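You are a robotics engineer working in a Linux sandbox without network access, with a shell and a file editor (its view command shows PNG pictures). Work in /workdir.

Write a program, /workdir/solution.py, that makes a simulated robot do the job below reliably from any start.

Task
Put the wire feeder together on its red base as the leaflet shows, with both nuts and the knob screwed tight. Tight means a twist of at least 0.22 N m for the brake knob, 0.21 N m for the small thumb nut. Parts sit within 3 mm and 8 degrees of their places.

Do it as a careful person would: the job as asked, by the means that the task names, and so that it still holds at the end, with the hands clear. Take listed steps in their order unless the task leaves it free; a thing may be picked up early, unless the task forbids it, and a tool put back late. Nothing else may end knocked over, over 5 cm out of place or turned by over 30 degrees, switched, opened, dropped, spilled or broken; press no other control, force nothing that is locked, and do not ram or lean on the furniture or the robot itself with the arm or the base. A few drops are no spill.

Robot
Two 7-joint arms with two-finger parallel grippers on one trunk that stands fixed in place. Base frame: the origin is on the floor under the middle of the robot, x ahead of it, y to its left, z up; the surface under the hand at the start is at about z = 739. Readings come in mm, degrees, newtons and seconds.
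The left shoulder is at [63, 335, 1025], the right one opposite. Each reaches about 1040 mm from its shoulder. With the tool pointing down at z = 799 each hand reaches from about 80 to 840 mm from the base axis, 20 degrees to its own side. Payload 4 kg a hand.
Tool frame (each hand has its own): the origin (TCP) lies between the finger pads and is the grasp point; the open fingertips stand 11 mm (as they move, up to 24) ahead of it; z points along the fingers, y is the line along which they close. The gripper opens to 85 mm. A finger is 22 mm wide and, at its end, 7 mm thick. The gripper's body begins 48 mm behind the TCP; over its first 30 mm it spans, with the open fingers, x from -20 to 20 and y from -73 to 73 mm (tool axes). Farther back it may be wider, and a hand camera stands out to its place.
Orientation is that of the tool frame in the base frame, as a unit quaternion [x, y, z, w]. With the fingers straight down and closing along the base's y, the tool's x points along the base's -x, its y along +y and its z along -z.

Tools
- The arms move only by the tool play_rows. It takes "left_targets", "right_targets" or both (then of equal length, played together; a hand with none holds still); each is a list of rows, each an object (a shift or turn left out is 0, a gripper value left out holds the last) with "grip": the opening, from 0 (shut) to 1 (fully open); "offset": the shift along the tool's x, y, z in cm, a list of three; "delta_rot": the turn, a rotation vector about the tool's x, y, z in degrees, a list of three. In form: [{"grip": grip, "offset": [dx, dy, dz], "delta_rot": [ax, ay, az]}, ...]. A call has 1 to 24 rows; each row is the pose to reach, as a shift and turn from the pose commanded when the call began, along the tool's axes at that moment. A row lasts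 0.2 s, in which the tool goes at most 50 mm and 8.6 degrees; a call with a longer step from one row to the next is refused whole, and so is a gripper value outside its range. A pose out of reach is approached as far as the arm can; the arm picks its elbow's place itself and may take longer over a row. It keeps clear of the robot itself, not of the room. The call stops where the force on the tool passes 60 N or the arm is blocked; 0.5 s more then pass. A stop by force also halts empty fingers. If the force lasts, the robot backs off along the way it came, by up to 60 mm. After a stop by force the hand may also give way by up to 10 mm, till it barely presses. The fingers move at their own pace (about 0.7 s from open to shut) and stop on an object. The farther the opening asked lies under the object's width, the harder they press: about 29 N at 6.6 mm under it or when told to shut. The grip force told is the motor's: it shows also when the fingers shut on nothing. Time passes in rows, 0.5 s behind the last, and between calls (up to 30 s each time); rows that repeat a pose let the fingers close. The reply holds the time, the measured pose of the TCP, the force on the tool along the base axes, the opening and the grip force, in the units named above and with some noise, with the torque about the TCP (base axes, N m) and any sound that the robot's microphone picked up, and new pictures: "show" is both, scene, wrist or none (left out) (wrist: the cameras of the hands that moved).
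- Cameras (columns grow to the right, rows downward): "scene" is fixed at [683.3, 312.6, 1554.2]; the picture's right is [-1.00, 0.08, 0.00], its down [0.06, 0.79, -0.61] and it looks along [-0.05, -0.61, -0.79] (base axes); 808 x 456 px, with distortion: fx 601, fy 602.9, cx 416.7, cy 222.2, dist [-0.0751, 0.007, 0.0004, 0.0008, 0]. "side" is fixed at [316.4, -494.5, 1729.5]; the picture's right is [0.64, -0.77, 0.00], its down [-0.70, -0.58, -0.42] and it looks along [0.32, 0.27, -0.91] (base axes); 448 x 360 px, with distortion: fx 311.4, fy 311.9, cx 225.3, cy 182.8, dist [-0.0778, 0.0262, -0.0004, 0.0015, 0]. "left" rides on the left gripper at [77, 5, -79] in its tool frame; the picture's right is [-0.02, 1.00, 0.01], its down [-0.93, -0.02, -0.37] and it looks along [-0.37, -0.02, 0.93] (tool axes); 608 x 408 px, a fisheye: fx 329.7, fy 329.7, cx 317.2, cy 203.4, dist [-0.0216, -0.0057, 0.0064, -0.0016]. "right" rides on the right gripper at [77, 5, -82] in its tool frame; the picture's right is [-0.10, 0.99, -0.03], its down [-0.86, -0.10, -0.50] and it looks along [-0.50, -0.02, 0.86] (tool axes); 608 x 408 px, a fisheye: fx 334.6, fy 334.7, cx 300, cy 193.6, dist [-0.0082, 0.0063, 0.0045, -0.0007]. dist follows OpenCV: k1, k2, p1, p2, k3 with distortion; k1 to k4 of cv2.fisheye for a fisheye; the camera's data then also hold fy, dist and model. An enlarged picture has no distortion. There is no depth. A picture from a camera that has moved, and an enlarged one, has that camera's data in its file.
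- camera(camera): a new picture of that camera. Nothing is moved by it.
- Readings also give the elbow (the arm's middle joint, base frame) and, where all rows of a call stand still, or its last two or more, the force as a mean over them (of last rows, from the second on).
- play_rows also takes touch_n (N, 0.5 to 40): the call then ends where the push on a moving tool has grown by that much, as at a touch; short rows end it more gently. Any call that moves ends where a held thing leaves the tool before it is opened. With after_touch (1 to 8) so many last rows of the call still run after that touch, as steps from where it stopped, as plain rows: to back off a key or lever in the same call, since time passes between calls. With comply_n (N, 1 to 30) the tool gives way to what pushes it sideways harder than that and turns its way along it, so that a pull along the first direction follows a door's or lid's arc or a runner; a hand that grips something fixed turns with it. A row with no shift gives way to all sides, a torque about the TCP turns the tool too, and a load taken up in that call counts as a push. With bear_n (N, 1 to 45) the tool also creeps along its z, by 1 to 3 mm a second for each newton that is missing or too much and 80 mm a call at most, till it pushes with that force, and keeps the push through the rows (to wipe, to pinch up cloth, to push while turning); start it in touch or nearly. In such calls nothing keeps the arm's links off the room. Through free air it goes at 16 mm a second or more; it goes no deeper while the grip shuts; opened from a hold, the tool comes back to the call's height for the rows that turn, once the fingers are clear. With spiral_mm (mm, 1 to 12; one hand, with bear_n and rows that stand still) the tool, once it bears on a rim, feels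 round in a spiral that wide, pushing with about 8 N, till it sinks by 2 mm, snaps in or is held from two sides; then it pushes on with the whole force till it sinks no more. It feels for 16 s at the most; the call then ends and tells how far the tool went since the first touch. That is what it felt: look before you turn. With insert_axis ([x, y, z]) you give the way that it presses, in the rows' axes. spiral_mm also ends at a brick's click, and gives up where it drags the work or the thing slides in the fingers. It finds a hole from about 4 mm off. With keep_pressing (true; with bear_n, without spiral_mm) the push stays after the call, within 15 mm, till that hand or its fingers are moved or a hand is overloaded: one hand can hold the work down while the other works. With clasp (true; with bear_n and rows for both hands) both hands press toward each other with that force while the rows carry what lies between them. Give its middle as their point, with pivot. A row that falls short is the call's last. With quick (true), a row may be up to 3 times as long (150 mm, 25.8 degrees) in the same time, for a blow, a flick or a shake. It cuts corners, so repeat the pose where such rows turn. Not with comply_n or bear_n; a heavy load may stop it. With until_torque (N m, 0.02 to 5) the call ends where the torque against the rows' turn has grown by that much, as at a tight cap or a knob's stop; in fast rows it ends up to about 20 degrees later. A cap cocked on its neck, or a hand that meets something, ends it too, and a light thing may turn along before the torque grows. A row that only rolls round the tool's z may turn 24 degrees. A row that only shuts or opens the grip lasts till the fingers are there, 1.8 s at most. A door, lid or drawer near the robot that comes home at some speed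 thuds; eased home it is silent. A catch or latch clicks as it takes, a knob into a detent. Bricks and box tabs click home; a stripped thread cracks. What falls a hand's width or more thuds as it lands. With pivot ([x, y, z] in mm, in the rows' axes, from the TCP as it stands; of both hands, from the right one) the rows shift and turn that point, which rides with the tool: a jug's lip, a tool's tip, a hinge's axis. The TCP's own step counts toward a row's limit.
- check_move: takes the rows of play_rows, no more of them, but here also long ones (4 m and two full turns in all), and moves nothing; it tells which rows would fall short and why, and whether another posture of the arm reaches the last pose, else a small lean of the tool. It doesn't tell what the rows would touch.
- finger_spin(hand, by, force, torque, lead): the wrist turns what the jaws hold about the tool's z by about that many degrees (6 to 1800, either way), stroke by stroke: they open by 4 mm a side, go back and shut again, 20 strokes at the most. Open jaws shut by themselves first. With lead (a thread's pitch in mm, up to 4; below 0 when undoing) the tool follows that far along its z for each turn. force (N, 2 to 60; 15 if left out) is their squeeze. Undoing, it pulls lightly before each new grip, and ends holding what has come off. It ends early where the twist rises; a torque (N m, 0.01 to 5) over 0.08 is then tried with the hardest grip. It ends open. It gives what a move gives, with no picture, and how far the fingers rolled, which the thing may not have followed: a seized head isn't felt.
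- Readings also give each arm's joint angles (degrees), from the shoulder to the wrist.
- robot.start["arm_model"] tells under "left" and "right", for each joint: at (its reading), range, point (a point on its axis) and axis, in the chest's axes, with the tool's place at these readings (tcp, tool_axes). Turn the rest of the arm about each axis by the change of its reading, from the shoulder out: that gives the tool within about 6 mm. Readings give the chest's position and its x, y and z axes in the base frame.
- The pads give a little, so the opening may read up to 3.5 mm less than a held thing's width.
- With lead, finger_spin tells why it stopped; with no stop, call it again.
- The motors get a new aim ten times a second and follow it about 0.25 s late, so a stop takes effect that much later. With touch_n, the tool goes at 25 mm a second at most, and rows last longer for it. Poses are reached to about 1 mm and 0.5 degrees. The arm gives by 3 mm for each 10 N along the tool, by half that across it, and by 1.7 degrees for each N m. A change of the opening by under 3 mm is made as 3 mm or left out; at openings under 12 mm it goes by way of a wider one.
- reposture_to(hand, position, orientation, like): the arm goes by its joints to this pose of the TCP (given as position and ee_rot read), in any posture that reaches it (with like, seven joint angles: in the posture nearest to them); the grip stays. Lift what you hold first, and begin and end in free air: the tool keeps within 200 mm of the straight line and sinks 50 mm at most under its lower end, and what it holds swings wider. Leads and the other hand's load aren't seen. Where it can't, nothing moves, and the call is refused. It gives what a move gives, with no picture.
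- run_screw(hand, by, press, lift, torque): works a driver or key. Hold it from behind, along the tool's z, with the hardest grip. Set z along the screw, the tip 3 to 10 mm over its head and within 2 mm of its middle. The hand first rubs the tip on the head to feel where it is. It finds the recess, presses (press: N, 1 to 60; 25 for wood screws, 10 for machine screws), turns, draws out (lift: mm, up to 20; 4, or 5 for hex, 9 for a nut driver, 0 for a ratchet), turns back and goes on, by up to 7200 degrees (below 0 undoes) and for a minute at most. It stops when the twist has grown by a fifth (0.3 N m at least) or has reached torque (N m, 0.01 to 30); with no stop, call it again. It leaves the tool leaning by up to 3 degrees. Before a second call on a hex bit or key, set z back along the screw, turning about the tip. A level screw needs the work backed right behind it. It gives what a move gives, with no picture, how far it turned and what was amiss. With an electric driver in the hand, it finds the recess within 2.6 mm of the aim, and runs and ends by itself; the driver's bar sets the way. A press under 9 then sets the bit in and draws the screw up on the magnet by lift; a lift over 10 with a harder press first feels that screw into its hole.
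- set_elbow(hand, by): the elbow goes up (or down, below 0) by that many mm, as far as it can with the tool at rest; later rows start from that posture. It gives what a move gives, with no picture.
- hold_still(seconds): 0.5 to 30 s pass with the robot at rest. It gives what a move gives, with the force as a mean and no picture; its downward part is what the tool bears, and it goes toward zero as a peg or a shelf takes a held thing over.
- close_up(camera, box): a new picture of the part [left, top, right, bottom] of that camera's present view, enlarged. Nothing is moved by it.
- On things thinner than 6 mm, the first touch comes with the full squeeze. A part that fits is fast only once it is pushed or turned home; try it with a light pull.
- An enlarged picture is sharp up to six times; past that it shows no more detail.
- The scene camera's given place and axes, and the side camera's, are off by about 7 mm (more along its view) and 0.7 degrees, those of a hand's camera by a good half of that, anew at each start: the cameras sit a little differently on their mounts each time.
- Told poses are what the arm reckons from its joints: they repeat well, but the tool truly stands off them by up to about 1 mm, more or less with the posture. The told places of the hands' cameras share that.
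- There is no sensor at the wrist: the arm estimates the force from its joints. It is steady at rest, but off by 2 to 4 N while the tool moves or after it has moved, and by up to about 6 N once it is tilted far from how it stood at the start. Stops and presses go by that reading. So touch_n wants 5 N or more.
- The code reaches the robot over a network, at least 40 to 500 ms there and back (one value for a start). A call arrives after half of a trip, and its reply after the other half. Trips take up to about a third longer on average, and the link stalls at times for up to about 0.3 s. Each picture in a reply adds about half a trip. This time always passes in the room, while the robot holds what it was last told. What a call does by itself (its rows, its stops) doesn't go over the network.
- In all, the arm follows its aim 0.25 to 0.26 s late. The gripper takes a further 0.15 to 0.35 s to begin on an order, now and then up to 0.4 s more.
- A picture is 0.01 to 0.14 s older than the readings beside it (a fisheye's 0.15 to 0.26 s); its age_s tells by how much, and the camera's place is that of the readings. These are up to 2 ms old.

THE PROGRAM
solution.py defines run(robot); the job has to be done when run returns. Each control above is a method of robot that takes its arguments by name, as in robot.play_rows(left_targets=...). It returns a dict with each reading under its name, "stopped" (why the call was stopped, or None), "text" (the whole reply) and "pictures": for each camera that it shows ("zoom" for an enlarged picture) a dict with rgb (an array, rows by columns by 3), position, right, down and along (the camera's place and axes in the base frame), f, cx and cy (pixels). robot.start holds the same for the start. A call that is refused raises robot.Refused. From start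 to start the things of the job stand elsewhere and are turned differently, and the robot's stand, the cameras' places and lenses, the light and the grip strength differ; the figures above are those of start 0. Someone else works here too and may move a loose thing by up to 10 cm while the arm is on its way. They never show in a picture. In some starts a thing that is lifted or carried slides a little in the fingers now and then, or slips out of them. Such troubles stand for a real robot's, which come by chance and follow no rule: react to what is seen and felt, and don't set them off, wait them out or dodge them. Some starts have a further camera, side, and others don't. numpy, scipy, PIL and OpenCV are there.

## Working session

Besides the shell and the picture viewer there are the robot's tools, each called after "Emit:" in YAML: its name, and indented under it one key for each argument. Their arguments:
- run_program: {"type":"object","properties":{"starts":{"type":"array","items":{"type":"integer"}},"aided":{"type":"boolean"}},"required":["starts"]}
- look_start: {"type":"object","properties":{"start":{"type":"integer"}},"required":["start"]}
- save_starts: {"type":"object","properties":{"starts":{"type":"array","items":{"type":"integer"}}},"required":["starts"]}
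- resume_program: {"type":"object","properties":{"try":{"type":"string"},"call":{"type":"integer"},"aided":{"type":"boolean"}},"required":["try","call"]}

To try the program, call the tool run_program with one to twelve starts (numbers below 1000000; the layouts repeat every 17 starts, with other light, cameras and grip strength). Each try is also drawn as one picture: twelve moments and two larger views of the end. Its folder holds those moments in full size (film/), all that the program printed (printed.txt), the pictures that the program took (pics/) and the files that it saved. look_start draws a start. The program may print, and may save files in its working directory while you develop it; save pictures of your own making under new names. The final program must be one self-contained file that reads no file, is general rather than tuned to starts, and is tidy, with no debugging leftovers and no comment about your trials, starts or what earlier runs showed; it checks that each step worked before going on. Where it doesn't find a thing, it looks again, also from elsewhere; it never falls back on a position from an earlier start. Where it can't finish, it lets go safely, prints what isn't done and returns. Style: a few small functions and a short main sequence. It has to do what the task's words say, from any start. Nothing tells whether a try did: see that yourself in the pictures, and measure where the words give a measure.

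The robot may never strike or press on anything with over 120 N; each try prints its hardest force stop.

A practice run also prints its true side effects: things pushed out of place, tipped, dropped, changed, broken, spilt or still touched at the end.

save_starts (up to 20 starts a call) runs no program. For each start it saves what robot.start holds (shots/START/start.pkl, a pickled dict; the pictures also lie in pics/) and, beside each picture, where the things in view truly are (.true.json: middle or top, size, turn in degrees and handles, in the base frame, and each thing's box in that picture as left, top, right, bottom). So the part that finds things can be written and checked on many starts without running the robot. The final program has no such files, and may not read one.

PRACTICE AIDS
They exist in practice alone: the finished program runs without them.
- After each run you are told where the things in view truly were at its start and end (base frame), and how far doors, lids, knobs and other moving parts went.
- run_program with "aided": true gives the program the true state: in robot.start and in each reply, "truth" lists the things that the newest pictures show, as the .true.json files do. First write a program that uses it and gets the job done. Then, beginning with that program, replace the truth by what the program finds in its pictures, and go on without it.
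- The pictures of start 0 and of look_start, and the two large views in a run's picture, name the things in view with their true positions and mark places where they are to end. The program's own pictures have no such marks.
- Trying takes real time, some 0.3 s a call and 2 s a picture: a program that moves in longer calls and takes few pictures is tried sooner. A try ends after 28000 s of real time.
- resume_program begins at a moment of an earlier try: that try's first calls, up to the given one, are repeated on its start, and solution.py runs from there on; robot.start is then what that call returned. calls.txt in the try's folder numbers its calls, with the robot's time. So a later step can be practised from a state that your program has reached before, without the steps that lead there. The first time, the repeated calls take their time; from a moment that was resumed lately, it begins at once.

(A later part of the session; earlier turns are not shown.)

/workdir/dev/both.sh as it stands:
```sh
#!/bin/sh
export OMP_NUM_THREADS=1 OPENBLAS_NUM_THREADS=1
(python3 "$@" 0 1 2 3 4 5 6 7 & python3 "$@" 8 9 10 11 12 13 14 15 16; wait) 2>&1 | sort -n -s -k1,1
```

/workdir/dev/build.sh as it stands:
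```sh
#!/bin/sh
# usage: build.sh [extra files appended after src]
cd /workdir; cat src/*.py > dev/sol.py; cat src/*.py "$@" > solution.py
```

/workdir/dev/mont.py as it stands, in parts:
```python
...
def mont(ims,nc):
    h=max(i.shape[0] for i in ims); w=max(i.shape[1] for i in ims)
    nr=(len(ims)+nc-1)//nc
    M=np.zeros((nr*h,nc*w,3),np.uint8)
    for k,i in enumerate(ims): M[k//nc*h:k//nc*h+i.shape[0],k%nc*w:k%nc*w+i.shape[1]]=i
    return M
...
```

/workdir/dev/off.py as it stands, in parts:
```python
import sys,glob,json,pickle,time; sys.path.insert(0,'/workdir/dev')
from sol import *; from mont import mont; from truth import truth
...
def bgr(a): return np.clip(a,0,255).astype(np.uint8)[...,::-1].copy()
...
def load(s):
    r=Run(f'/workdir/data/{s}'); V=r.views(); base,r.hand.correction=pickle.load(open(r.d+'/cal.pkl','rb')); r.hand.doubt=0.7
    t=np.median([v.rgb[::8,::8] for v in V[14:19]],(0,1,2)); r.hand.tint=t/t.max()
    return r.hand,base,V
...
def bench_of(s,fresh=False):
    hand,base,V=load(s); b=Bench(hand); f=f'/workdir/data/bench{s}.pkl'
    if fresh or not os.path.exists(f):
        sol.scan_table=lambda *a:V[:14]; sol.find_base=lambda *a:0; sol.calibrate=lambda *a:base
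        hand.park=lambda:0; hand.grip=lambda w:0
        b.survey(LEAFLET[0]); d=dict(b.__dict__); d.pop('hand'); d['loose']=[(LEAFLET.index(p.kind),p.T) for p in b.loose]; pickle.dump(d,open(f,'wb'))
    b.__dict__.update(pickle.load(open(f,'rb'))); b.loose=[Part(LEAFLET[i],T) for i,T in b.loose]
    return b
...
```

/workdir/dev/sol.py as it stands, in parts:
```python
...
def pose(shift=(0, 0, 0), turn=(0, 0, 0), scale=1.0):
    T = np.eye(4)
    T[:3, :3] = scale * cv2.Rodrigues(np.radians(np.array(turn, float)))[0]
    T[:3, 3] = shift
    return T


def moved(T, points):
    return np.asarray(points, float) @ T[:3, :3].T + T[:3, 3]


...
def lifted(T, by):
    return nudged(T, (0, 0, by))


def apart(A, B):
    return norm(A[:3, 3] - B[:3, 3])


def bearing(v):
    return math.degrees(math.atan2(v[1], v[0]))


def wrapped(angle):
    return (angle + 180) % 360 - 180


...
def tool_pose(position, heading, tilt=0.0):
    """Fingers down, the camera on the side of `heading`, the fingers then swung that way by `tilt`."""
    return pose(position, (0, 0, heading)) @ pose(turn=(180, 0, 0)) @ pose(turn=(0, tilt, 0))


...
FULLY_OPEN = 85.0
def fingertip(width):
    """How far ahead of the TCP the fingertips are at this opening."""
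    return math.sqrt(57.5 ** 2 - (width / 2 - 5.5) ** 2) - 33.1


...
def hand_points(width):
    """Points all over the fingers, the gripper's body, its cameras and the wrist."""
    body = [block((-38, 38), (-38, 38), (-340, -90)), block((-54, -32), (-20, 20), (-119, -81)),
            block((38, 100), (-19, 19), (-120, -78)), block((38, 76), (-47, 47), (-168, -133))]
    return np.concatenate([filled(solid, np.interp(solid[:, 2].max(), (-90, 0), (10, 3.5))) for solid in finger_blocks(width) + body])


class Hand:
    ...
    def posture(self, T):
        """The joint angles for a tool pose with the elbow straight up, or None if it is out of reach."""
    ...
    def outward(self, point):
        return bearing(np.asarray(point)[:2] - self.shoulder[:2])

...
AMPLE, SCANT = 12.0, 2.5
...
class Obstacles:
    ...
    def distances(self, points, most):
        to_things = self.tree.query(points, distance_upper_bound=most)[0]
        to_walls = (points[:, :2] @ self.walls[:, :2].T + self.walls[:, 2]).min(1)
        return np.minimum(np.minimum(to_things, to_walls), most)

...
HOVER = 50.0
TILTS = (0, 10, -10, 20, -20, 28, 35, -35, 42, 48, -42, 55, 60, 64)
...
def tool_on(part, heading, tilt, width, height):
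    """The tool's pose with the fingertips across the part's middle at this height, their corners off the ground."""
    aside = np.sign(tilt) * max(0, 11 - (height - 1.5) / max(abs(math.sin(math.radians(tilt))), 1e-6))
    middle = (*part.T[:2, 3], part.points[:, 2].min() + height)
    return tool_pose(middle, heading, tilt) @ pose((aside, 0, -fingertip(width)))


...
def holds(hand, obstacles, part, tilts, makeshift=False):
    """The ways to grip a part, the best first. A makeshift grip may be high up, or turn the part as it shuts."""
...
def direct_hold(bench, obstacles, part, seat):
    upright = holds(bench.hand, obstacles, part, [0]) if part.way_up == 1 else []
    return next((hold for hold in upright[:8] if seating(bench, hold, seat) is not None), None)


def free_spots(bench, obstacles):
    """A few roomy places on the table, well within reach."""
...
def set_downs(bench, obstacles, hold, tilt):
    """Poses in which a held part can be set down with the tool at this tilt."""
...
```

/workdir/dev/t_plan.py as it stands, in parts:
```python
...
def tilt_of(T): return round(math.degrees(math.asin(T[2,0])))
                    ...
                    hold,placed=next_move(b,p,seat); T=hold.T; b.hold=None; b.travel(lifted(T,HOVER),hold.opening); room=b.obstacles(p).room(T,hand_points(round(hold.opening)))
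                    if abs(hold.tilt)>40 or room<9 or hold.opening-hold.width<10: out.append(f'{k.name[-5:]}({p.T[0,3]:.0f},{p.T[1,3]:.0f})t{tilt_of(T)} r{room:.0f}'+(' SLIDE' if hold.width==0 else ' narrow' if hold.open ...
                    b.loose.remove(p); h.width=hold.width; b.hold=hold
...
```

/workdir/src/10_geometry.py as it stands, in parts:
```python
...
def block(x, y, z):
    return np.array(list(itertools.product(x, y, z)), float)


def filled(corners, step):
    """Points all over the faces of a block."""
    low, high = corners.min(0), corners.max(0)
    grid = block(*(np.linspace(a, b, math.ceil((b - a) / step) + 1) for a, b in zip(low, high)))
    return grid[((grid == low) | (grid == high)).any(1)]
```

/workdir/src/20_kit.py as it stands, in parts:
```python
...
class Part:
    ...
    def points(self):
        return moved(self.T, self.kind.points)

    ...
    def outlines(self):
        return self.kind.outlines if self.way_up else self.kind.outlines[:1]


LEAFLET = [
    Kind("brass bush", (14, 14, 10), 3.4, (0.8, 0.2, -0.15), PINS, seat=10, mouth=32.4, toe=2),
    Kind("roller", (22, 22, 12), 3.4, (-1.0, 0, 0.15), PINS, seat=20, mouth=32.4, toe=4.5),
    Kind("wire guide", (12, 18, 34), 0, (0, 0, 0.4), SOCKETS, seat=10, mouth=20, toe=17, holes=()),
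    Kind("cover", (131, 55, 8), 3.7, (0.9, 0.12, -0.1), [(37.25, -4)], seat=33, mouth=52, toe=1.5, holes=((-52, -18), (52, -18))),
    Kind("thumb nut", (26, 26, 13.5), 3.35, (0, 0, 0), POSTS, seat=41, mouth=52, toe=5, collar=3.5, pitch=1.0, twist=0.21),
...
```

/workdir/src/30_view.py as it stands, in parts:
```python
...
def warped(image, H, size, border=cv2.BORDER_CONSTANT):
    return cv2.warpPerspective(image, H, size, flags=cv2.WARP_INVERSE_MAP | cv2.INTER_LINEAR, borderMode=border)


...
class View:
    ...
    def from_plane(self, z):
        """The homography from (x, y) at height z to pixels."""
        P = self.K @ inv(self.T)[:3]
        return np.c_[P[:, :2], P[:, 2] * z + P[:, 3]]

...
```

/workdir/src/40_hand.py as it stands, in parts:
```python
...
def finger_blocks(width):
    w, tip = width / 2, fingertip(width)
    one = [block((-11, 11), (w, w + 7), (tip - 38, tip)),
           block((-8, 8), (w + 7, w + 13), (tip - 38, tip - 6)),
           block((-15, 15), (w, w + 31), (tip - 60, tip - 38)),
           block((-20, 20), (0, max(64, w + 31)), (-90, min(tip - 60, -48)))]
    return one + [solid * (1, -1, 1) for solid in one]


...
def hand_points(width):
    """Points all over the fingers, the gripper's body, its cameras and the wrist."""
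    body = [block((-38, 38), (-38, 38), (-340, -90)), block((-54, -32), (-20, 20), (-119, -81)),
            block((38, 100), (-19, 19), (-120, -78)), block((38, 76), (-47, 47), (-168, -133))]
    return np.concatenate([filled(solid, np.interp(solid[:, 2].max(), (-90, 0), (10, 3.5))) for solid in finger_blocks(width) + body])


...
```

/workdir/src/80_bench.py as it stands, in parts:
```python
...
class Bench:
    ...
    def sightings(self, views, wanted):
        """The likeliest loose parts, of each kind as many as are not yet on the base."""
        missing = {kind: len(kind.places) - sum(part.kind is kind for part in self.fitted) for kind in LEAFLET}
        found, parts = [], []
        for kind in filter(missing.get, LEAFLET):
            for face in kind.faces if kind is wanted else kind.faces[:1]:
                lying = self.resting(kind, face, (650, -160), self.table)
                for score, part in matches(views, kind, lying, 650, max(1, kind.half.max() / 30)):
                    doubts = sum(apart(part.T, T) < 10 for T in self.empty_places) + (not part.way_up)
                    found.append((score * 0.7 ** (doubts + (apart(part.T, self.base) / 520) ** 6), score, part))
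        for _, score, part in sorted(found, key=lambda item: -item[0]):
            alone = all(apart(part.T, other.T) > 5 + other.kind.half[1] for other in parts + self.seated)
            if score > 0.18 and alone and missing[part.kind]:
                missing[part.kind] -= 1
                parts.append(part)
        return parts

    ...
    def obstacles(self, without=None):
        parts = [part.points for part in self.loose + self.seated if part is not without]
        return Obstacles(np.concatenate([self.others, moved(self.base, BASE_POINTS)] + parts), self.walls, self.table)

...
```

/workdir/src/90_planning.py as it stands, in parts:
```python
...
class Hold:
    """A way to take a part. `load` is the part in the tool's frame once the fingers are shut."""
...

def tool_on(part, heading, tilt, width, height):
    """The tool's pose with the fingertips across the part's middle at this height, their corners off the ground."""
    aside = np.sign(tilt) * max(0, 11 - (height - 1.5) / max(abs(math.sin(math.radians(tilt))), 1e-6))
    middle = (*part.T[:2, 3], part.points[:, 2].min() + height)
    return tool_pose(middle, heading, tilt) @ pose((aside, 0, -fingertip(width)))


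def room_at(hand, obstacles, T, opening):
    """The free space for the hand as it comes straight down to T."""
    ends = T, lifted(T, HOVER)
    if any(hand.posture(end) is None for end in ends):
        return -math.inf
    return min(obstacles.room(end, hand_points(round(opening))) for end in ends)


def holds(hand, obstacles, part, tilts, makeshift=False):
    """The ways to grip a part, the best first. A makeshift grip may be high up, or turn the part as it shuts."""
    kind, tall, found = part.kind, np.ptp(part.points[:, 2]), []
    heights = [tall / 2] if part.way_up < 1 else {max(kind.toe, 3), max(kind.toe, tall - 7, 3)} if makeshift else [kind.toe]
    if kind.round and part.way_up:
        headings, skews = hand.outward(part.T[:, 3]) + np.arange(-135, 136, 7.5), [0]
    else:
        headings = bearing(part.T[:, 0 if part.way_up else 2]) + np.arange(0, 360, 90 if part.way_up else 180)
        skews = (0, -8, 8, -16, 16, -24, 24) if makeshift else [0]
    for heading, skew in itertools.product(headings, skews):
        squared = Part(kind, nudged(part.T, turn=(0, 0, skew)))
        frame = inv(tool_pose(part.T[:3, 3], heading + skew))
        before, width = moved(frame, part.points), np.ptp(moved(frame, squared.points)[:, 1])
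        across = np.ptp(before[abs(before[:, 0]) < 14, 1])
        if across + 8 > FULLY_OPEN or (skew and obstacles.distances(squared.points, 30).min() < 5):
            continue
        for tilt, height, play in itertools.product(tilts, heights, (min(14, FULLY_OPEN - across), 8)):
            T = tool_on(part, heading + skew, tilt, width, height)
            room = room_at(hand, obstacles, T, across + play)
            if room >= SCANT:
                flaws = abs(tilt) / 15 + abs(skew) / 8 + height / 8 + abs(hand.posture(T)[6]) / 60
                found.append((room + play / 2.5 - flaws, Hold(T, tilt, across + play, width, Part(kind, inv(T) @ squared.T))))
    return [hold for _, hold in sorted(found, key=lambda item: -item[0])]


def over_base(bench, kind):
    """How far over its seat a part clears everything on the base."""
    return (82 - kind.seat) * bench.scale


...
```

```bash
cd /workdir && python3 - <<'EOF'
p='src/80_bench.py'; s=open(p).read()
s=s.replace('''            alone = all(apart(part.T, other.T) > 5 + other.kind.half[1] for other in parts + self.seated)
            if score > 0.18 and alone and missing[part.kind]:''','''            if score > 0.18 and missing[part.kind] and not any(other.encloses(part.T[:3, 3]) for other in parts + self.seated):''')
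open(p,'w').write(s)
p='src/20_kit.py'; s=open(p).read()
s=s.replace('''if self.way_up else self.kind.outlines[:1]
''','''if self.way_up else self.kind.outlines[:1]

    def encloses(self, point):
        return (abs(moved(inv(self.T), (*point[:2], self.T[2, 3]))) < self.kind.half + 5).all()
''')
open(p,'w').write(s)
EOF
dev/build.sh dev/dbg.py; cat > dev/t_why.py <<'EOF'
import sys; sys.path.insert(0,'/workdir/dev')
from off import *
for s,x,y in eval(sys.argv[1]):
    b=bench_of(s); h=b.hand; p=min(b.loose,key=lambda p:norm(p.T[:2,3]-(x,y))); k=p.kind
    b.loose=[q for q in b.loose if LEAFLET.index(q.kind)>LEAFLET.index(k)]; ob=b.obstacles(); res=[]
    for tilt in TILTS+(70,):
      for skew in ([0] if k.round else (0,-8,8,-16,16,-24,24)):
        hs=h.outward(p.T[:,3])+np.arange(-135,136,5) if k.round else bearing(p.T[:,0])+np.arange(0,360,90)
        for hd in hs:
            w=np.ptp(p.points@tool_pose((0,0,0),hd)[:3,1]); q=moved(inv(tool_pose(p.T[:3,3],hd+skew)),p.points); ac=np.ptp(q[abs(q[:,0])<14,1])
            if w>75: continue
            T=tool_on(p,hd+skew,tilt,w,max(k.toe,3*(tilt!=0)))
            if h.posture(T) is None: continue
            S=hand_points(round(min(ac+8,85))); P=moved(T,S); m=0.07*np.clip(10-S[:,2],0,250); d=ob.distances(P,40); i=(d-m).argmin(); j=(P[:,2]-.6*m).argmin()
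            res.append(((d-m)[i],f't{tilt} h{wrapped(hd):.0f} sk{skew} ac{ac:.0f} room {(d-m)[i]:.0f} dist {d[i]:.0f} tool{S[i].round()} at{(P[i]-(0,0,b.table)).round()} floor {P[j,2]-b.table:.0f}/{.6*m[j]:.0f} hov {h.posture(lifted(T,50)) is not None}'))
    print(s,k.name,p.T[:2,3].round(),'out',round(h.outward(p.T[:,3])),'walls',(b.walls@(*p.T[:2,3],1)).round(),len(holds(h,ob,p,TILTS,True)))
    for r in sorted(res)[::-1][:int(sys.argv[2])]: print('    ',r[1])
EOF
python3 dev/t_why.py "[(3,782,-44),(14,881,-476),(10,600,-450),(7,600,-450)]" 6
```

```text
3 cover [782. -44.] out 22 walls [350. 302.] 10
     t-42 h110 sk24 ac75 room 9 dist 11 tool[ 15. -72. -26.] at[705. -69.  32.] floor 7/0 hov True
     t42 h-70 sk24 ac75 room 9 dist 11 tool[-15.  72. -26.] at[705. -69.  32.] floor 7/0 hov True
     t28 h110 sk-24 ac75 room 7 dist 8 tool[ -8. -54.   6.] at[727. -46.  15.] floor 8/0 hov False
     t-35 h-70 sk-24 ac75 room 7 dist 7 tool[ 8. 54.  6.] at[727. -47.  14.] floor 7/0 hov True
     t35 h110 sk-24 ac75 room 7 dist 7 tool[ -8. -54.   6.] at[727. -47.  14.] floor 7/0 hov True
     t42 h110 sk-24 ac75 room 7 dist 7 tool[ -8. -54.   6.] at[727. -48.  13.] floor 7/0 hov True
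14 roller [ 881. -476.] out -10 walls [160. 117.] 0
     t64 h10 sk0 ac23 room 0 dist 4 tool[ 13. -64. -48.] at[ 815. -423.   55.] floor 2/0 hov True
     t60 h10 sk0 ac23 room -1 dist 3 tool[  7. -64. -48.] at[ 815. -422.   53.] floor 2/0 hov True
     t70 h10 sk0 ac23 room -2 dist 16 tool[ -38.   38. -340.] at[ 540. -574.  101.] floor -3/4 hov True
     t48 h10 sk0 ac23 room -3 dist 2 tool[ -7. -64. -48.] at[ 817. -422.   53.] floor 2/0 hov True
     t28 h20 sk0 ac23 room -3 dist 2 tool[ 13. -64. -54.] at[ 840. -423.   82.] floor 2/0 hov True
     t42 h15 sk0 ac23 room -3 dist 1 tool[ 20. -64. -48.] at[ 837. -422.   76.] floor 2/0 hov True
10 cork ring [ 576. -390.] out -7 walls [ 96. 494.] 418
     t70 h-47 sk0 ac47 room 22 dist 40 tool[ -38.  -38. -340.] at[ 364. -110.  100.] floor -4/4 hov True
     t70 h-42 sk0 ac47 room 22 dist 40 tool[ -38.  -38. -340.] at[ 340. -129.  100.] floor -4/4 hov False
     t64 h-52 sk0 ac47 room 22 dist 40 tool[ -38.  -38. -340.] at[ 396. -102.  136.] floor 2/0 hov True
     t64 h-47 sk0 ac47 room 22 dist 40 tool[ -38.  -38. -340.] at[ 372. -119.  136.] floor 2/0 hov False
     t60 h-52 sk0 ac47 room 22 dist 40 tool[ -38.  -38. -340.] at[ 403. -110.  159.] floor 2/0 hov True
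     t60 h-47 sk0 ac47 room 22 dist 40 tool[ -38.  -38. -340.] at[ 379. -126.  159.] floor 2/0 hov False
7 brake knob [ 641. -311.] out 2 walls [131. 437.] 1028
     t70 h-48 sk0 ac35 room 22 dist 40 tool[ -38.  -38. -340.] at[435. -24. 100.] floor -3/4 hov True
     t70 h-43 sk0 ac35 room 22 dist 40 tool[ -38.  -38. -340.] at[410. -43. 100.] floor -3/4 hov True
     t70 h-38 sk0 ac35 room 22 dist 40 tool[ -38.  -38. -340.] at[388. -64. 100.] floor -3/4 hov True
     t70 h-33 sk0 ac35 room 22 dist 40 tool[ -38.  -38. -340.] at[367. -87. 100.] floor -3/4 hov True
     t70 h-28 sk0 ac35 room 22 dist 40 tool[ -38.  -38. -340.] at[ 349. -112.  100.] floor -3/4 hov True
     t70 h-23 sk0 ac35 room 22 dist 40 tool[ -38.  -38. -340.] at[ 332. -138.  100.] floor -3/4 hov False
```

```bash
cd /workdir && cat > /tmp/t.py <<'EOF'
import sys; sys.path.insert(0,'/workdir/dev')
from off import *
s,x,y=14,881,-476
b=bench_of(s); h=b.hand; p=min(b.loose,key=lambda p:norm(p.T[:2,3]-(x,y))); k=p.kind
b.loose=[q for q in b.loose if LEAFLET.index(q.kind)>LEAFLET.index(k)]; ob=b.obstacles(); print(b.walls)
for hd in (10,15,20,25,30,40):
  for tilt in (20,28,35,42):
    T=tool_on(p,hd,tilt,23,4.5)
    S=hand_points(31); P=moved(T,S); m=0.07*np.clip(10-S[:,2],0,250); d=ob.distances(P,40); i=(d-m).argmin()
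    print(hd,tilt,h.posture(T) is not None,h.posture(lifted(T,50)) is not None,f'room {(d-m)[i]:.0f} dist {d[i]:.0f} tool{S[i].round()} at{(P[i]-(0,0,b.table)).round()}')
s,x,y=3,782,-44
b=bench_of(s); h=b.hand; p=min(b.loose,key=lambda p:norm(p.T[:2,3]-(x,y))); k=p.kind
b.loose=[q for q in b.loose if LEAFLET.index(q.kind)>LEAFLET.index(k)]; ob=b.obstacles()
print([(sp,round(ob.distances(np.array([[*sp,b.table+10]]),150)[0])) for sp in free_spots(b,ob)],b.front)
seat=pose((*k.places[0],k.seat+k.half[2]))
for hold in holds(h,ob,p,TILTS,True):
    L=list(set_downs(b,ob,hold,hold.tilt)); print(hold.tilt,hold.opening,len(L),[direct_hold(b,ob,q,seat) is not None for q in L])
EOF
python3 /tmp/t.py
```

```text
[[   0.14    0.99  509.  ]
 [  -0.99    0.14 1055.96]]
10 20 False False room -8 dist 2 tool[  76.  -47. -133.] at[ 892. -426.  179.]
10 28 True True room -4 dist 1 tool[ 20. -58. -66.] at[ 851. -423.   96.]
10 35 True True room -4 dist 1 tool[ 20. -58. -60.] at[ 844. -424.   88.]
10 42 True True room -3 dist 1 tool[ 20. -64. -54.] at[ 838. -419.   80.]
15 20 False False room -6 dist 4 tool[  76.  -47. -133.] at[ 888. -425.  179.]
15 28 True True room -5 dist 1 tool[ 20. -64. -66.] at[ 845. -420.   96.]
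15 35 True True room -3 dist 1 tool[ 20. -64. -54.] at[ 842. -420.   83.]
15 42 True True room -3 dist 1 tool[ 20. -64. -48.] at[ 837. -422.   76.]
20 20 False False room -4 dist 6 tool[  76.  -38. -133.] at[ 887. -434.  179.]
20 28 True True room -3 dist 2 tool[ 13. -64. -54.] at[ 840. -423.   82.]
20 35 True True room -3 dist 2 tool[ 20. -64. -54.] at[ 837. -424.   83.]
20 42 True True room -16 dist 1 tool[ -38.   38. -340.] at[ 643. -603.  254.]
25 20 False False room -4 dist 1 tool[ 20. -58. -66.] at[ 848. -428.   97.]
25 28 True True room -3 dist 1 tool[ 20. -64. -54.] at[ 840. -424.   85.]
25 35 True True room -17 dist 0 tool[ -38.   38. -340.] at[ 684. -610.  284.]
25 42 True True room -35 dist -17 tool[ -38.   38. -340.] at[ 655. -623.  254.]
30 20 False False room -3 dist 2 tool[ 20. -64. -60.] at[ 842. -425.   91.]
30 28 True False room -11 dist 7 tool[ -38.   38. -340.] at[ 726. -609.  310.]
30 35 True True room -32 dist -15 tool[ -38.   38. -340.] at[ 696. -627.  284.]
30 42 True True room -52 dist -34 tool[ -38.   38. -340.] at[ 669. -642.  254.]
40 20 False False room -1 dist 8 tool[  91.  -19. -120.] at[ 898. -437.  172.]
40 28 False False room -32 dist -14 tool[ -38.   38. -340.] at[ 752. -634.  310.]
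40 35 False False room -57 dist -40 tool[ -38.   38. -340.] at[ 725. -656.  284.]
40 42 True True room -81 dist -64 tool[ -38.   38. -340.] at[ 701. -677.  254.]
[(array([ 498.1, -280. ]), 150), (array([ 558.1, -280. ]), 146), (array([ 488.1, -220. ]), 142), (array([418.1, 160. ]), 132), (array([ 618.1, -290. ]), 126), (array([ 548.1, -220. ]), 114)] 418.09692436845876
35 85.0 19 [True, True, True, True, True, True, True, True, True, True, True, True, True, True, True, True, True, True, True]
-35 85.0 24 [True, True, True, True, True, True, True, True, True, True, True, True, True, True, True, True, True, True, True, True, True, True, True, True]
35 83.3336458870051 19 [True, True, True, True, True, True, True, True, True, True, True, True, True, True, True, True, True, True, True]
-35 83.3336458870051 24 [True, True, True, True, True, True, True, True, True, True, True, True, True, True, True, True, True, True, True, True, True, True, True, True]
42 83.3336458870051 14 [True, True, True, True, True, True, True, True, True, True, True, True, True, True]
42 85.0 14 [True, True, True, True, True, True, True, True, True, True, True, True, True, True]
48 83.3336458870051 12 [True, True, True, True, True, True, True, True, True, True, True, True]
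48 85.0 12 [True, True, True, True, True, True, True, True, True, True, True, True]
55 85.0 6 [True, True, True, True, True, True]
55 83.3336458870051 6 [True, True, True, True, True, True]
```

```bash
cd /workdir && python3 - <<'EOF'
p='src/90_planning.py'; s=open(p).read()
a=s.index("def tool_on("); b=s.index("def room_at(")
s=s[:a]+'''def tool_on(point, height, heading, tilt, width):
    """The tool's pose with the fingertips across a point that is this high up, their corners off the ground."""
    aside = np.sign(tilt) * max(0, 11 - (height - 1.5) / max(abs(math.sin(math.radians(tilt))), 1e-6))
    return tool_pose(point, heading, tilt) @ pose((aside, 0, -fingertip(width)))


'''+s[b:]
a=s.index("def holds("); b=s.index("def over_base(")
s=s[:a]+'''def grip_sites(hand, part, makeshift):
    """Headings, heights, shifts along the part and slants (about the base axes) with which it can be gripped.

    A makeshift grip may be high up or off the middle, or so slanted that it turns the part as it shuts.
    """
    kind, tall = part.kind, np.ptp(part.points[:, 2])
    heights = [tall / 2] if part.way_up < 1 else {max(kind.toe, 3), max(kind.toe, tall - 7, 3)} if makeshift else [kind.toe]
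    shifts = (0, -35, 35) if makeshift and kind.half[0] > 50 else [0]
    if kind.round and part.way_up:
        headings, slants = hand.outward(part.T[:, 3]) + np.arange(-135, 136, 7.5), np.outer((0, -9, 9), (1, 0, 0))
    else:
        headings = bearing(part.T[:, 0 if part.way_up else 2]) + np.arange(0, 360, 90 if part.way_up else 180)
        slants = np.outer((0, -8, 8, -16, 16, -24, 24), (0, 0, 1))
    for heading, height, shift, slant in itertools.product(headings, heights, shifts, slants if makeshift else slants[:1]):
        yield heading, height, shift, moved(pose(turn=(0, 0, heading)), slant)


def holds(hand, obstacles, part, tilts, makeshift=False):
    """The ways to grip a part, the best first."""
    points, found = part.points, []
    for heading, height, shift, slant in grip_sites(hand, part, makeshift):
        site = np.array([*moved(part.T, (shift, 0, 0))[:2], points[:, 2].min() + height])
        square, slanted = tool_pose(site, heading), pose(site, slant) @ pose(-site)
        between, width = moved(inv(slanted @ square), points), np.ptp(points @ square[:3, 1])
        across = 2 * abs(between[abs(between[:, 0]) < 14, 1]).max()
        if across + 8 > FULLY_OPEN or (slant[2] and obstacles.distances(moved(slanted, points), 30).min() < 5):
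            continue
        for tilt, play in itertools.product(tilts, (min(14, FULLY_OPEN - across), 8)):
            T = tool_on(site, height, heading, tilt, width)
            hold = Hold(slanted @ T, tilt, across + play, width, Part(part.kind, inv(T) @ part.T))
            room = room_at(hand, obstacles, hold.T, hold.opening)
            if room >= SCANT:
                flaws = abs(tilt) / 15 + norm(slant * (2, 2, 1)) / 8 + height / 8 + abs(shift) / 30 + abs(hand.posture(hold.T)[6]) / 60
                found.append((room + play / 2.5 - flaws, hold))
    return [hold for _, hold in sorted(found, key=lambda item: -item[0])]


'''+s[b:]
open(p,'w').write(s)
p='dev/t_plan.py'; s=open(p).read()
s=s.replace("t{tilt_of(T)} r{room:.0f}'","t{tilt_of(T)} l{math.degrees(T[2,1]):.0f} r{room:.0f}'")
open(p,'w').write(s)
EOF
dev/build.sh dev/dbg.py; time dev/both.sh dev/t_plan.py f
```

```text
0 66 22s 15s
1 67 59s 14s | guide(982,-29)t48 l0 r11
2 62 37s 15s
3 74 49s 15s | FAIL cover(784,-44) the hand cannot  | spool(741,314)t42 l0 r12 |  knob(804,331)t60 l0 r12
4 58 43s 15s
5 55 42s 15s | spool(885,81)t42 l0 r11
6 73 59s 15s |  bush(758,273)t42 l0 r12
7 73 45s 15s
8 55 16s 15s |  bush(750,-322)t0 l0 r6 |  bush(736,-104)t0 l0 r5
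9 67 46s 14s
10 66 51s 15s | cover(775,-408)t64 l0 r7
11 63 62s 15s
12 67 50s 15s | cover(544,-214)t0 l0 r12 narrow | b nut(722,-205)t0 l0 r7
13 64 39s 15s | spool(961,-98)t55 l0 r10
14 57 33s 14s | FAIL roller(881,-476) the hand cannot 
15 57 18s 15s |  bush(772,-394)t0 l0 r3 | cover(729,-282)t0 l0 r12 narrow |  ring(869,69)t35 l0 r7
16 60 54s 14s |  bush(477,-528)t0 l0 r8
real	8m26.666s
user	16m16.905s
sys	0m3.739s
```

```bash
cd /workdir && cat > dev/t_why.py <<'EOF'
import sys; sys.path.insert(0,'/workdir/dev')
from off import *
for s,x,y in eval(sys.argv[1]):
    b=bench_of(s); h=b.hand; p=min(b.loose,key=lambda p:norm(p.T[:2,3]-(x,y))); k=p.kind
    b.loose=[q for q in b.loose if LEAFLET.index(q.kind)>LEAFLET.index(k)]
    b.fitted=[Part(q,pose((*pl,q.seat+q.half[2]))) for q in LEAFLET[:LEAFLET.index(k)] for pl in q.places]
    ob=b.obstacles(); res=[]
    def spy(hand,obstacles,T,opening):
        if hand.posture(T) is None or hand.posture(lifted(T,HOVER)) is None: return -99
        out=[]
        for E in (T,lifted(T,HOVER)):
            S=hand_points(round(opening)); P=moved(E,S); m=0.07*np.clip(10-S[:,2],0,250); d=ob.distances(P,40); i=(d-m).argmin(); j=(P[:,2]-.6*m).argmin()
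            out.append(((d-m)[i],f'{"hov " if E is not T else ""}t{math.degrees(math.asin(T[2,0])):.0f} l{math.degrees(T[2,1]):.0f} h{bearing(T[:,0]):.0f} op{opening:.0f} room {(d-m)[i]:.0f} dist {d[i]:.0f} tool{S[i].round()} at{(P[i]-(0,0,b.table)).round()} floor {P[j,2]-b.table:.0f}/{.6*m[j]:.0f}'))
        res.append(min(out)); return -99
    sol.room_at=spy; holds(h,ob,p,TILTS,True); sol.room_at=room_at
    print(s,k.name,p.T[:2,3].round(),round(bearing(p.T[:,0])),'out',round(h.outward(p.T[:,3])),'walls',(b.walls@(*p.T[:2,3],1)).round(),len(holds(h,ob,p,TILTS,True)))
    for r in sorted(res)[::-1][:int(sys.argv[2])]: print('    ',r[1])
EOF
python3 dev/t_why.py "[(3,782,-44),(14,881,-476),(10,775,-408),(15,772,-394)]" 5
cat > dev/t_map.py <<'EOF'
import sys; sys.path.insert(0,'/workdir/dev')
from off import *
ims=[]
for s,x,y in eval(sys.argv[1]):
    hand,base,V=load(s); b=bench_of(s); R=150; k=1.5
    G=np.array([[0,-1/k,x+R],[-1/k,0,y+R],[0,0,1]]); n=int(2*R*k)
    L=[np.where(warped(v.clear,v.from_plane(b.table+5)@G,(n,n))[...,None]>0,warped(v.rgb,v.from_plane(b.table+5)@G,(n,n)),np.nan) for v in V[:14]]
    im=bgr(np.nan_to_num(np.nanmedian(L,0))); Gi=inv(G)
    for p in b.others[np.argsort(-b.others[:,2])]:
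        u=Gi@(p[0],p[1],1); c=cv2.applyColorMap(np.uint8([[min(255,(p[2]-b.table)*1.3)]]),cv2.COLORMAP_JET)[0,0]; cv2.circle(im,(int(u[0]),int(u[1])),1,c.tolist(),-1)
    ims.append(im)
cv2.imwrite('/workdir/view/a.png',mont(ims,3))
EOF
python3 dev/t_map.py "[(3,782,-44),(14,881,-476),(10,775,-408),(15,772,-394),(8,750,-322),(16,477,-528)]" 2>/dev/null
```

```text
3 cover [784. -44.] -74 out 22 walls [350. 300.] 0
     t-35 l0 h-98 op83 room -2 dist 1 tool[ -5.  72. -26.] at[710. -48.  48.] floor 7/0
     t35 l0 h82 op83 room -2 dist 1 tool[  5. -72. -26.] at[710. -48.  48.] floor 7/0
     t55 l0 h82 op83 room -2 dist 1 tool[ 10. -72. -31.] at[708. -63.  47.] floor 6/0
     t42 l0 h82 op85 room -2 dist 1 tool[ -5. -74. -36.] at[706. -67.  46.] floor 8/0
     t35 l0 h82 op85 room -2 dist 1 tool[-10. -74. -36.] at[706. -66.  47.] floor 8/0
14 roller [ 881. -476.] 0 out -10 walls [160. 117.] 0
     t54 l-9 h-8 op39 room 1 dist 5 tool[ 13. -64. -48.] at[ 829. -426.   72.] floor -2/0
     t54 l-9 h-8 op33 room 1 dist 5 tool[ 13. -64. -48.] at[ 829. -426.   72.] floor -2/0
     t54 l-9 h-8 op39 room 1 dist 5 tool[ 13. -64. -48.] at[ 829. -426.   72.] floor -2/0
     t54 l-9 h-8 op33 room 1 dist 5 tool[ 13. -64. -48.] at[ 829. -426.   72.] floor -2/0
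     t59 l-9 h-10 op39 room 1 dist 5 tool[-13. -64. -48.] at[ 810. -423.   45.] floor -2/0
10 cover [ 775. -408.] 176 out -6 walls [ 64. 297.] 36
     hov t64 l0 h-20 op77 room 9 dist 11 tool[ 15.  70. -24.] at[ 725. -464.   94.] floor 57/4
     hov t60 l0 h-12 op71 room 9 dist 11 tool[ 15.  66. -22.] at[ 701. -466.   95.] floor 53/0
     hov t60 l0 h-28 op85 room 8 dist 11 tool[ 15.  74. -27.] at[ 754. -463.   97.] floor 56/0
     hov t60 l0 h-28 op85 room 8 dist 11 tool[ 15.  74. -27.] at[ 754. -463.   97.] floor 56/0
     hov t60 l0 h-20 op77 room 8 dist 10 tool[ 15.  70. -24.] at[ 728. -465.   96.] floor 54/0
15 brass bush [ 772. -394.] 0 out -5 walls [232. 248.] 712
     t47 l-9 h-22 op31 room 19 dist 19 tool[ 11. -19.  24.] at[ 788. -381.   21.] floor -1/0
     t47 l-9 h-22 op31 room 19 dist 19 tool[  8. -19.  24.] at[ 786. -380.   19.] floor -1/0
     t47 l-9 h-22 op25 room 18 dist 18 tool[ 11. -20.  24.] at[ 788. -380.   21.] floor -1/0
     t47 l-9 h-22 op25 room 18 dist 18 tool[  8. -20.  24.] at[ 786. -380.   19.] floor -1/0
     t47 l-9 h-15 op31 room 18 dist 18 tool[11. 16. 24.] at[ 783. -413.   16.] floor -1/0
```

View /workdir/view/a.png

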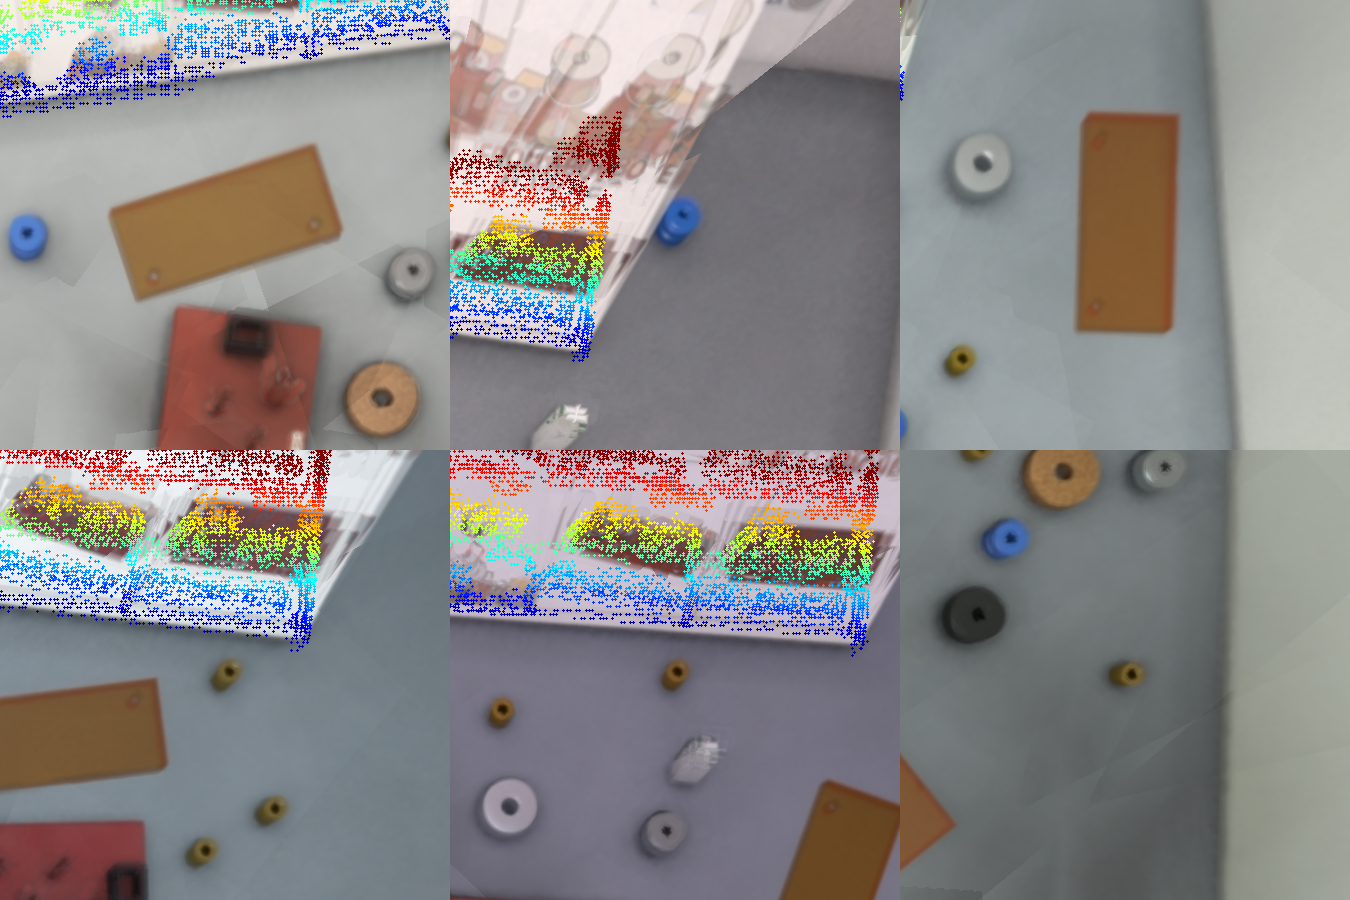

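```bash
cd /workdir && python3 - <<'EOF'
p='src/10_geometry.py'; s=open(p).read()
a=s.index("def filled(")
s=s[:a]+'''def filled(corners, step):
    """Points all over the faces of a block, which may taper."""
    grid = block(*(np.linspace(0, 1, math.ceil(side / step) + 1) for side in np.ptp(corners, axis=0)))
    grid = grid[(grid % 1 == 0).any(1)]
    return (1 - abs(grid[:, None] - block((0, 1), (0, 1), (0, 1)))).prod(2) @ corners


'''
open(p,'w').write(s)
p='src/40_hand.py'; s=open(p).read()
a=s.index("    one = [block((-11, 11)"); b=s.index("    return one + [")
s=s[:a]+'''    link = block((-14, 14), (w, w + 31), (-68 - w / 2, tip - 38))
    link[2::4, 1] = 66
    one = [block((-11, 11), (w, w + 7), (tip - 38, tip)), block((-8, 8), (w + 7, w + 13), (tip - 38, tip - 6)),
           link, block((-14, 14), (40, 66), (-90, -68 - w / 2)), block((-20, 20), (0, 40), (-90, -48))]
'''+s[b:]
s=s.replace("np.interp(solid[:, 2].max(), (-90, 0), (10, 3.5))","np.interp(solid[:, 2].mean(), (-70, 0), (10, 3.5))")
open(p,'w').write(s)
p='src/90_planning.py'; s=open(p).read()
s=s.replace("np.outer((0, -9, 9), (1, 0, 0))","np.outer((0,), (1, 0, 0))")
open(p,'w').write(s)
EOF
dev/build.sh dev/dbg.py; sed -i 's/op{opening:.0f} room/op{opening:.0f} T{T[:2,3].round()} room/' dev/t_why.py; python3 dev/t_why.py "[(3,782,-44),(14,881,-476)]" 8; python3 -c "
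import sys; sys.path.insert(0,'dev'); from off import *; print(len(hand_points(30)),len(hand_points(80)))"
```

```text
3 cover [784. -44.] -74 out 22 walls [350. 300.] 0
     t42 l0 h82 op85 T[783. -50.] room -2 dist 2 tool[ -7. -72. -36.] at[707. -68.  45.] floor 8/0
     t-35 l0 h-98 op83 T[783. -48.] room -2 dist 1 tool[  7.  72. -26.] at[708. -58.  41.] floor 7/0
     t35 l0 h82 op83 T[783. -48.] room -2 dist 1 tool[ -7. -72. -26.] at[708. -58.  41.] floor 7/0
     t55 l0 h82 op85 T[782. -54.] room -2 dist 1 tool[ 14. -74. -27.] at[708. -57.  48.] floor 6/0
     t42 l0 h82 op83 T[783. -50.] room -2 dist 2 tool[ -7. -72. -34.] at[708. -67.  44.] floor 7/0
     t48 l0 h82 op83 T[783. -52.] room -2 dist 1 tool[  0. -72. -34.] at[708. -66.  45.] floor 6/0
     t48 l0 h82 op85 T[783. -52.] room -2 dist 2 tool[ -0. -72. -36.] at[707. -68.  46.] floor 7/0
     t28 l0 h82 op83 T[784. -46.] room -2 dist 1 tool[-14. -72. -34.] at[708. -63.  47.] floor 8/0
14 roller [ 881. -476.] 0 out -10 walls [160. 117.] 2
     t48 l0 h12 op31 T[ 867. -479.] room 3 dist 6 tool[ 14. -56. -45.] at[ 832. -429.   66.] floor 2/0
     t48 l0 h12 op31 T[ 868. -479.] room 3 dist 7 tool[ 14. -59. -53.] at[ 826. -428.   72.] floor 2/0
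     t42 l0 h12 op31 T[ 869. -479.] room 1 dist 6 tool[ 14. -59. -53.] at[ 832. -427.   75.] floor 2/0
     t42 l0 h12 op31 T[ 870. -478.] room 1 dist 5 tool[  7. -59. -53.] at[ 828. -428.   71.] floor 2/0
     t48 l0 h12 op37 T[ 867. -479.] room 1 dist 5 tool[ 14. -58. -46.] at[ 830. -428.   67.] floor 2/0
     t48 l0 h12 op37 T[ 868. -479.] room 1 dist 5 tool[ 14. -58. -46.] at[ 831. -428.   67.] floor 2/0
     t42 l0 h12 op37 T[ 870. -478.] room 0 dist 5 tool[ 14. -60. -54.] at[ 832. -426.   76.] floor 2/0
     hov t42 l0 h12 op37 T[ 869. -479.] room 0 dist 2 tool[ 14. -52. -23.] at[ 853. -429.  103.] floor 52/0
3014 2666
```

```bash
cd /workdir && python3 - <<'EOF'
p='src/90_planning.py'; s=open(p).read()
a=s.index("def grip_sites("); b=s.index("def over_base(")
s=s[:a]+'''def grip_sites(hand, part, makeshift):
    """The heading and height of each grip, its distance from the part's middle, and how it shoves the part as it shuts.

    Only a makeshift grip is higher than usual, off the middle, or shoves the part.
    """
    kind, tall = part.kind, np.ptp(part.points[:, 2])
    heights = [tall / 2] if part.way_up < 1 else {max(kind.toe, 3), max(kind.toe, tall - 7, 3)} if makeshift else [kind.toe]
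    if kind.round and part.way_up:
        headings, shoves = hand.outward(part.T[:, 3]) + np.arange(-135, 136, 7.5), [(aside, 0) for aside in (0, -12, 12)]
    else:
        headings = bearing(part.T[:, 0 if part.way_up else 2]) + np.arange(0, 360, 90 if part.way_up else 180)
        shoves = [(0, skew) for skew in (0, -8, 8, -16, 16, -24, 24)]
    offsets = (0, -45, 45) if makeshift and kind.half[0] > 60 else [0]
    return itertools.product(headings, heights, offsets, shoves if makeshift else shoves[:1])


def holds(hand, obstacles, part, tilts, makeshift=False):
    """The ways to grip a part, the best first."""
    points, found = part.points, []
    for heading, height, offset, (aside, skew) in grip_sites(hand, part, makeshift):
        site = (*moved(part.T, (offset, 0, 0))[:2], points[:, 2].min() + height)
        square = tool_pose(site, heading)
        shove = square @ pose((0, aside, 0), (0, 0, skew)) @ inv(square)
        between, width = moved(inv(shove @ square), points), np.ptp(points @ square[:3, 1])
        across = 2 * abs(between[abs(between[:, 0]) < 14, 1]).max()
        if across + 8 > FULLY_OPEN or (skew and obstacles.distances(moved(shove, points), 30).min() < 5):
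            continue
        for tilt, play in itertools.product(tilts, (min(14, FULLY_OPEN - across), 8)):
            T = tool_on(site, height, heading, tilt, width)
            hold = Hold(shove @ T, tilt, across + play, width, Part(part.kind, inv(T) @ part.T))
            room = room_at(hand, obstacles, hold.T, hold.opening)
            if room >= SCANT:
                flaws = np.abs([tilt, height, offset, aside, skew, hand.posture(hold.T)[6]]) / (15, 8, 30, 5, 8, 60)
                found.append((room + play / 2.5 - flaws.sum(), hold))
    return [hold for _, hold in sorted(found, key=lambda item: -item[0])]


'''+s[b:]
open(p,'w').write(s)
EOF
dev/build.sh dev/dbg.py; time python3 dev/t_why.py "[(3,782,-44),(14,881,-476)]" 6
```

```text
3 cover [784. -44.] -74 out 22 walls [350. 300.] 18
     hov t35 l0 h82 op85 T[796. -95.] room 22 dist 40 tool[ -38.  -38. -340.] at[ 726. -313.  330.] floor 58/0
     hov t35 l0 h82 op84 T[796. -95.] room 22 dist 40 tool[ -38.  -38. -340.] at[ 726. -313.  330.] floor 58/0
     hov t42 l0 h82 op85 T[796. -97.] room 22 dist 40 tool[ -38.   38. -340.] at[ 797. -355.  300.] floor 58/0
     hov t42 l0 h82 op84 T[796. -97.] room 22 dist 40 tool[ -38.   38. -340.] at[ 797. -355.  300.] floor 57/0
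     t28 l0 h82 op84 T[797. -93.] room 22 dist 24 tool[ 14. -73. -27.] at[724. -82.  54.] floor 8/0
     t28 l0 h82 op85 T[797. -93.] room 21 dist 24 tool[ 14. -74. -27.] at[724. -82.  54.] floor 9/0
14 roller [ 881. -476.] 0 out -10 walls [160. 117.] 11
     hov t28 l0 h20 op55 T[ 877. -490.] room 4 dist 21 tool[ -38.   38. -340.] at[ 708. -592.  360.] floor 55/0
     hov t28 l0 h20 op55 T[ 878. -490.] room 4 dist 6 tool[ 14. -59. -26.] at[ 858. -434.  107.] floor 55/0
     hov t60 l0 h5 op55 T[ 864. -489.] room 4 dist 6 tool[ 14. -59. -26.] at[ 844. -432.   98.] floor 54/0
     hov t64 l0 h5 op55 T[ 864. -490.] room 4 dist 5 tool[ 14. -58. -18.] at[ 849. -432.   92.] floor 53/0
     hov t60 l0 h5 op55 T[ 865. -489.] room 3 dist 6 tool[ 14. -59. -26.] at[ 844. -432.   98.] floor 54/0
     hov t64 l0 h5 op55 T[ 863. -490.] room 3 dist 5 tool[ 14. -58. -18.] at[ 848. -432.   92.] floor 53/0
real	0m17.375s
user	0m17.455s
sys	0m0.116s
```

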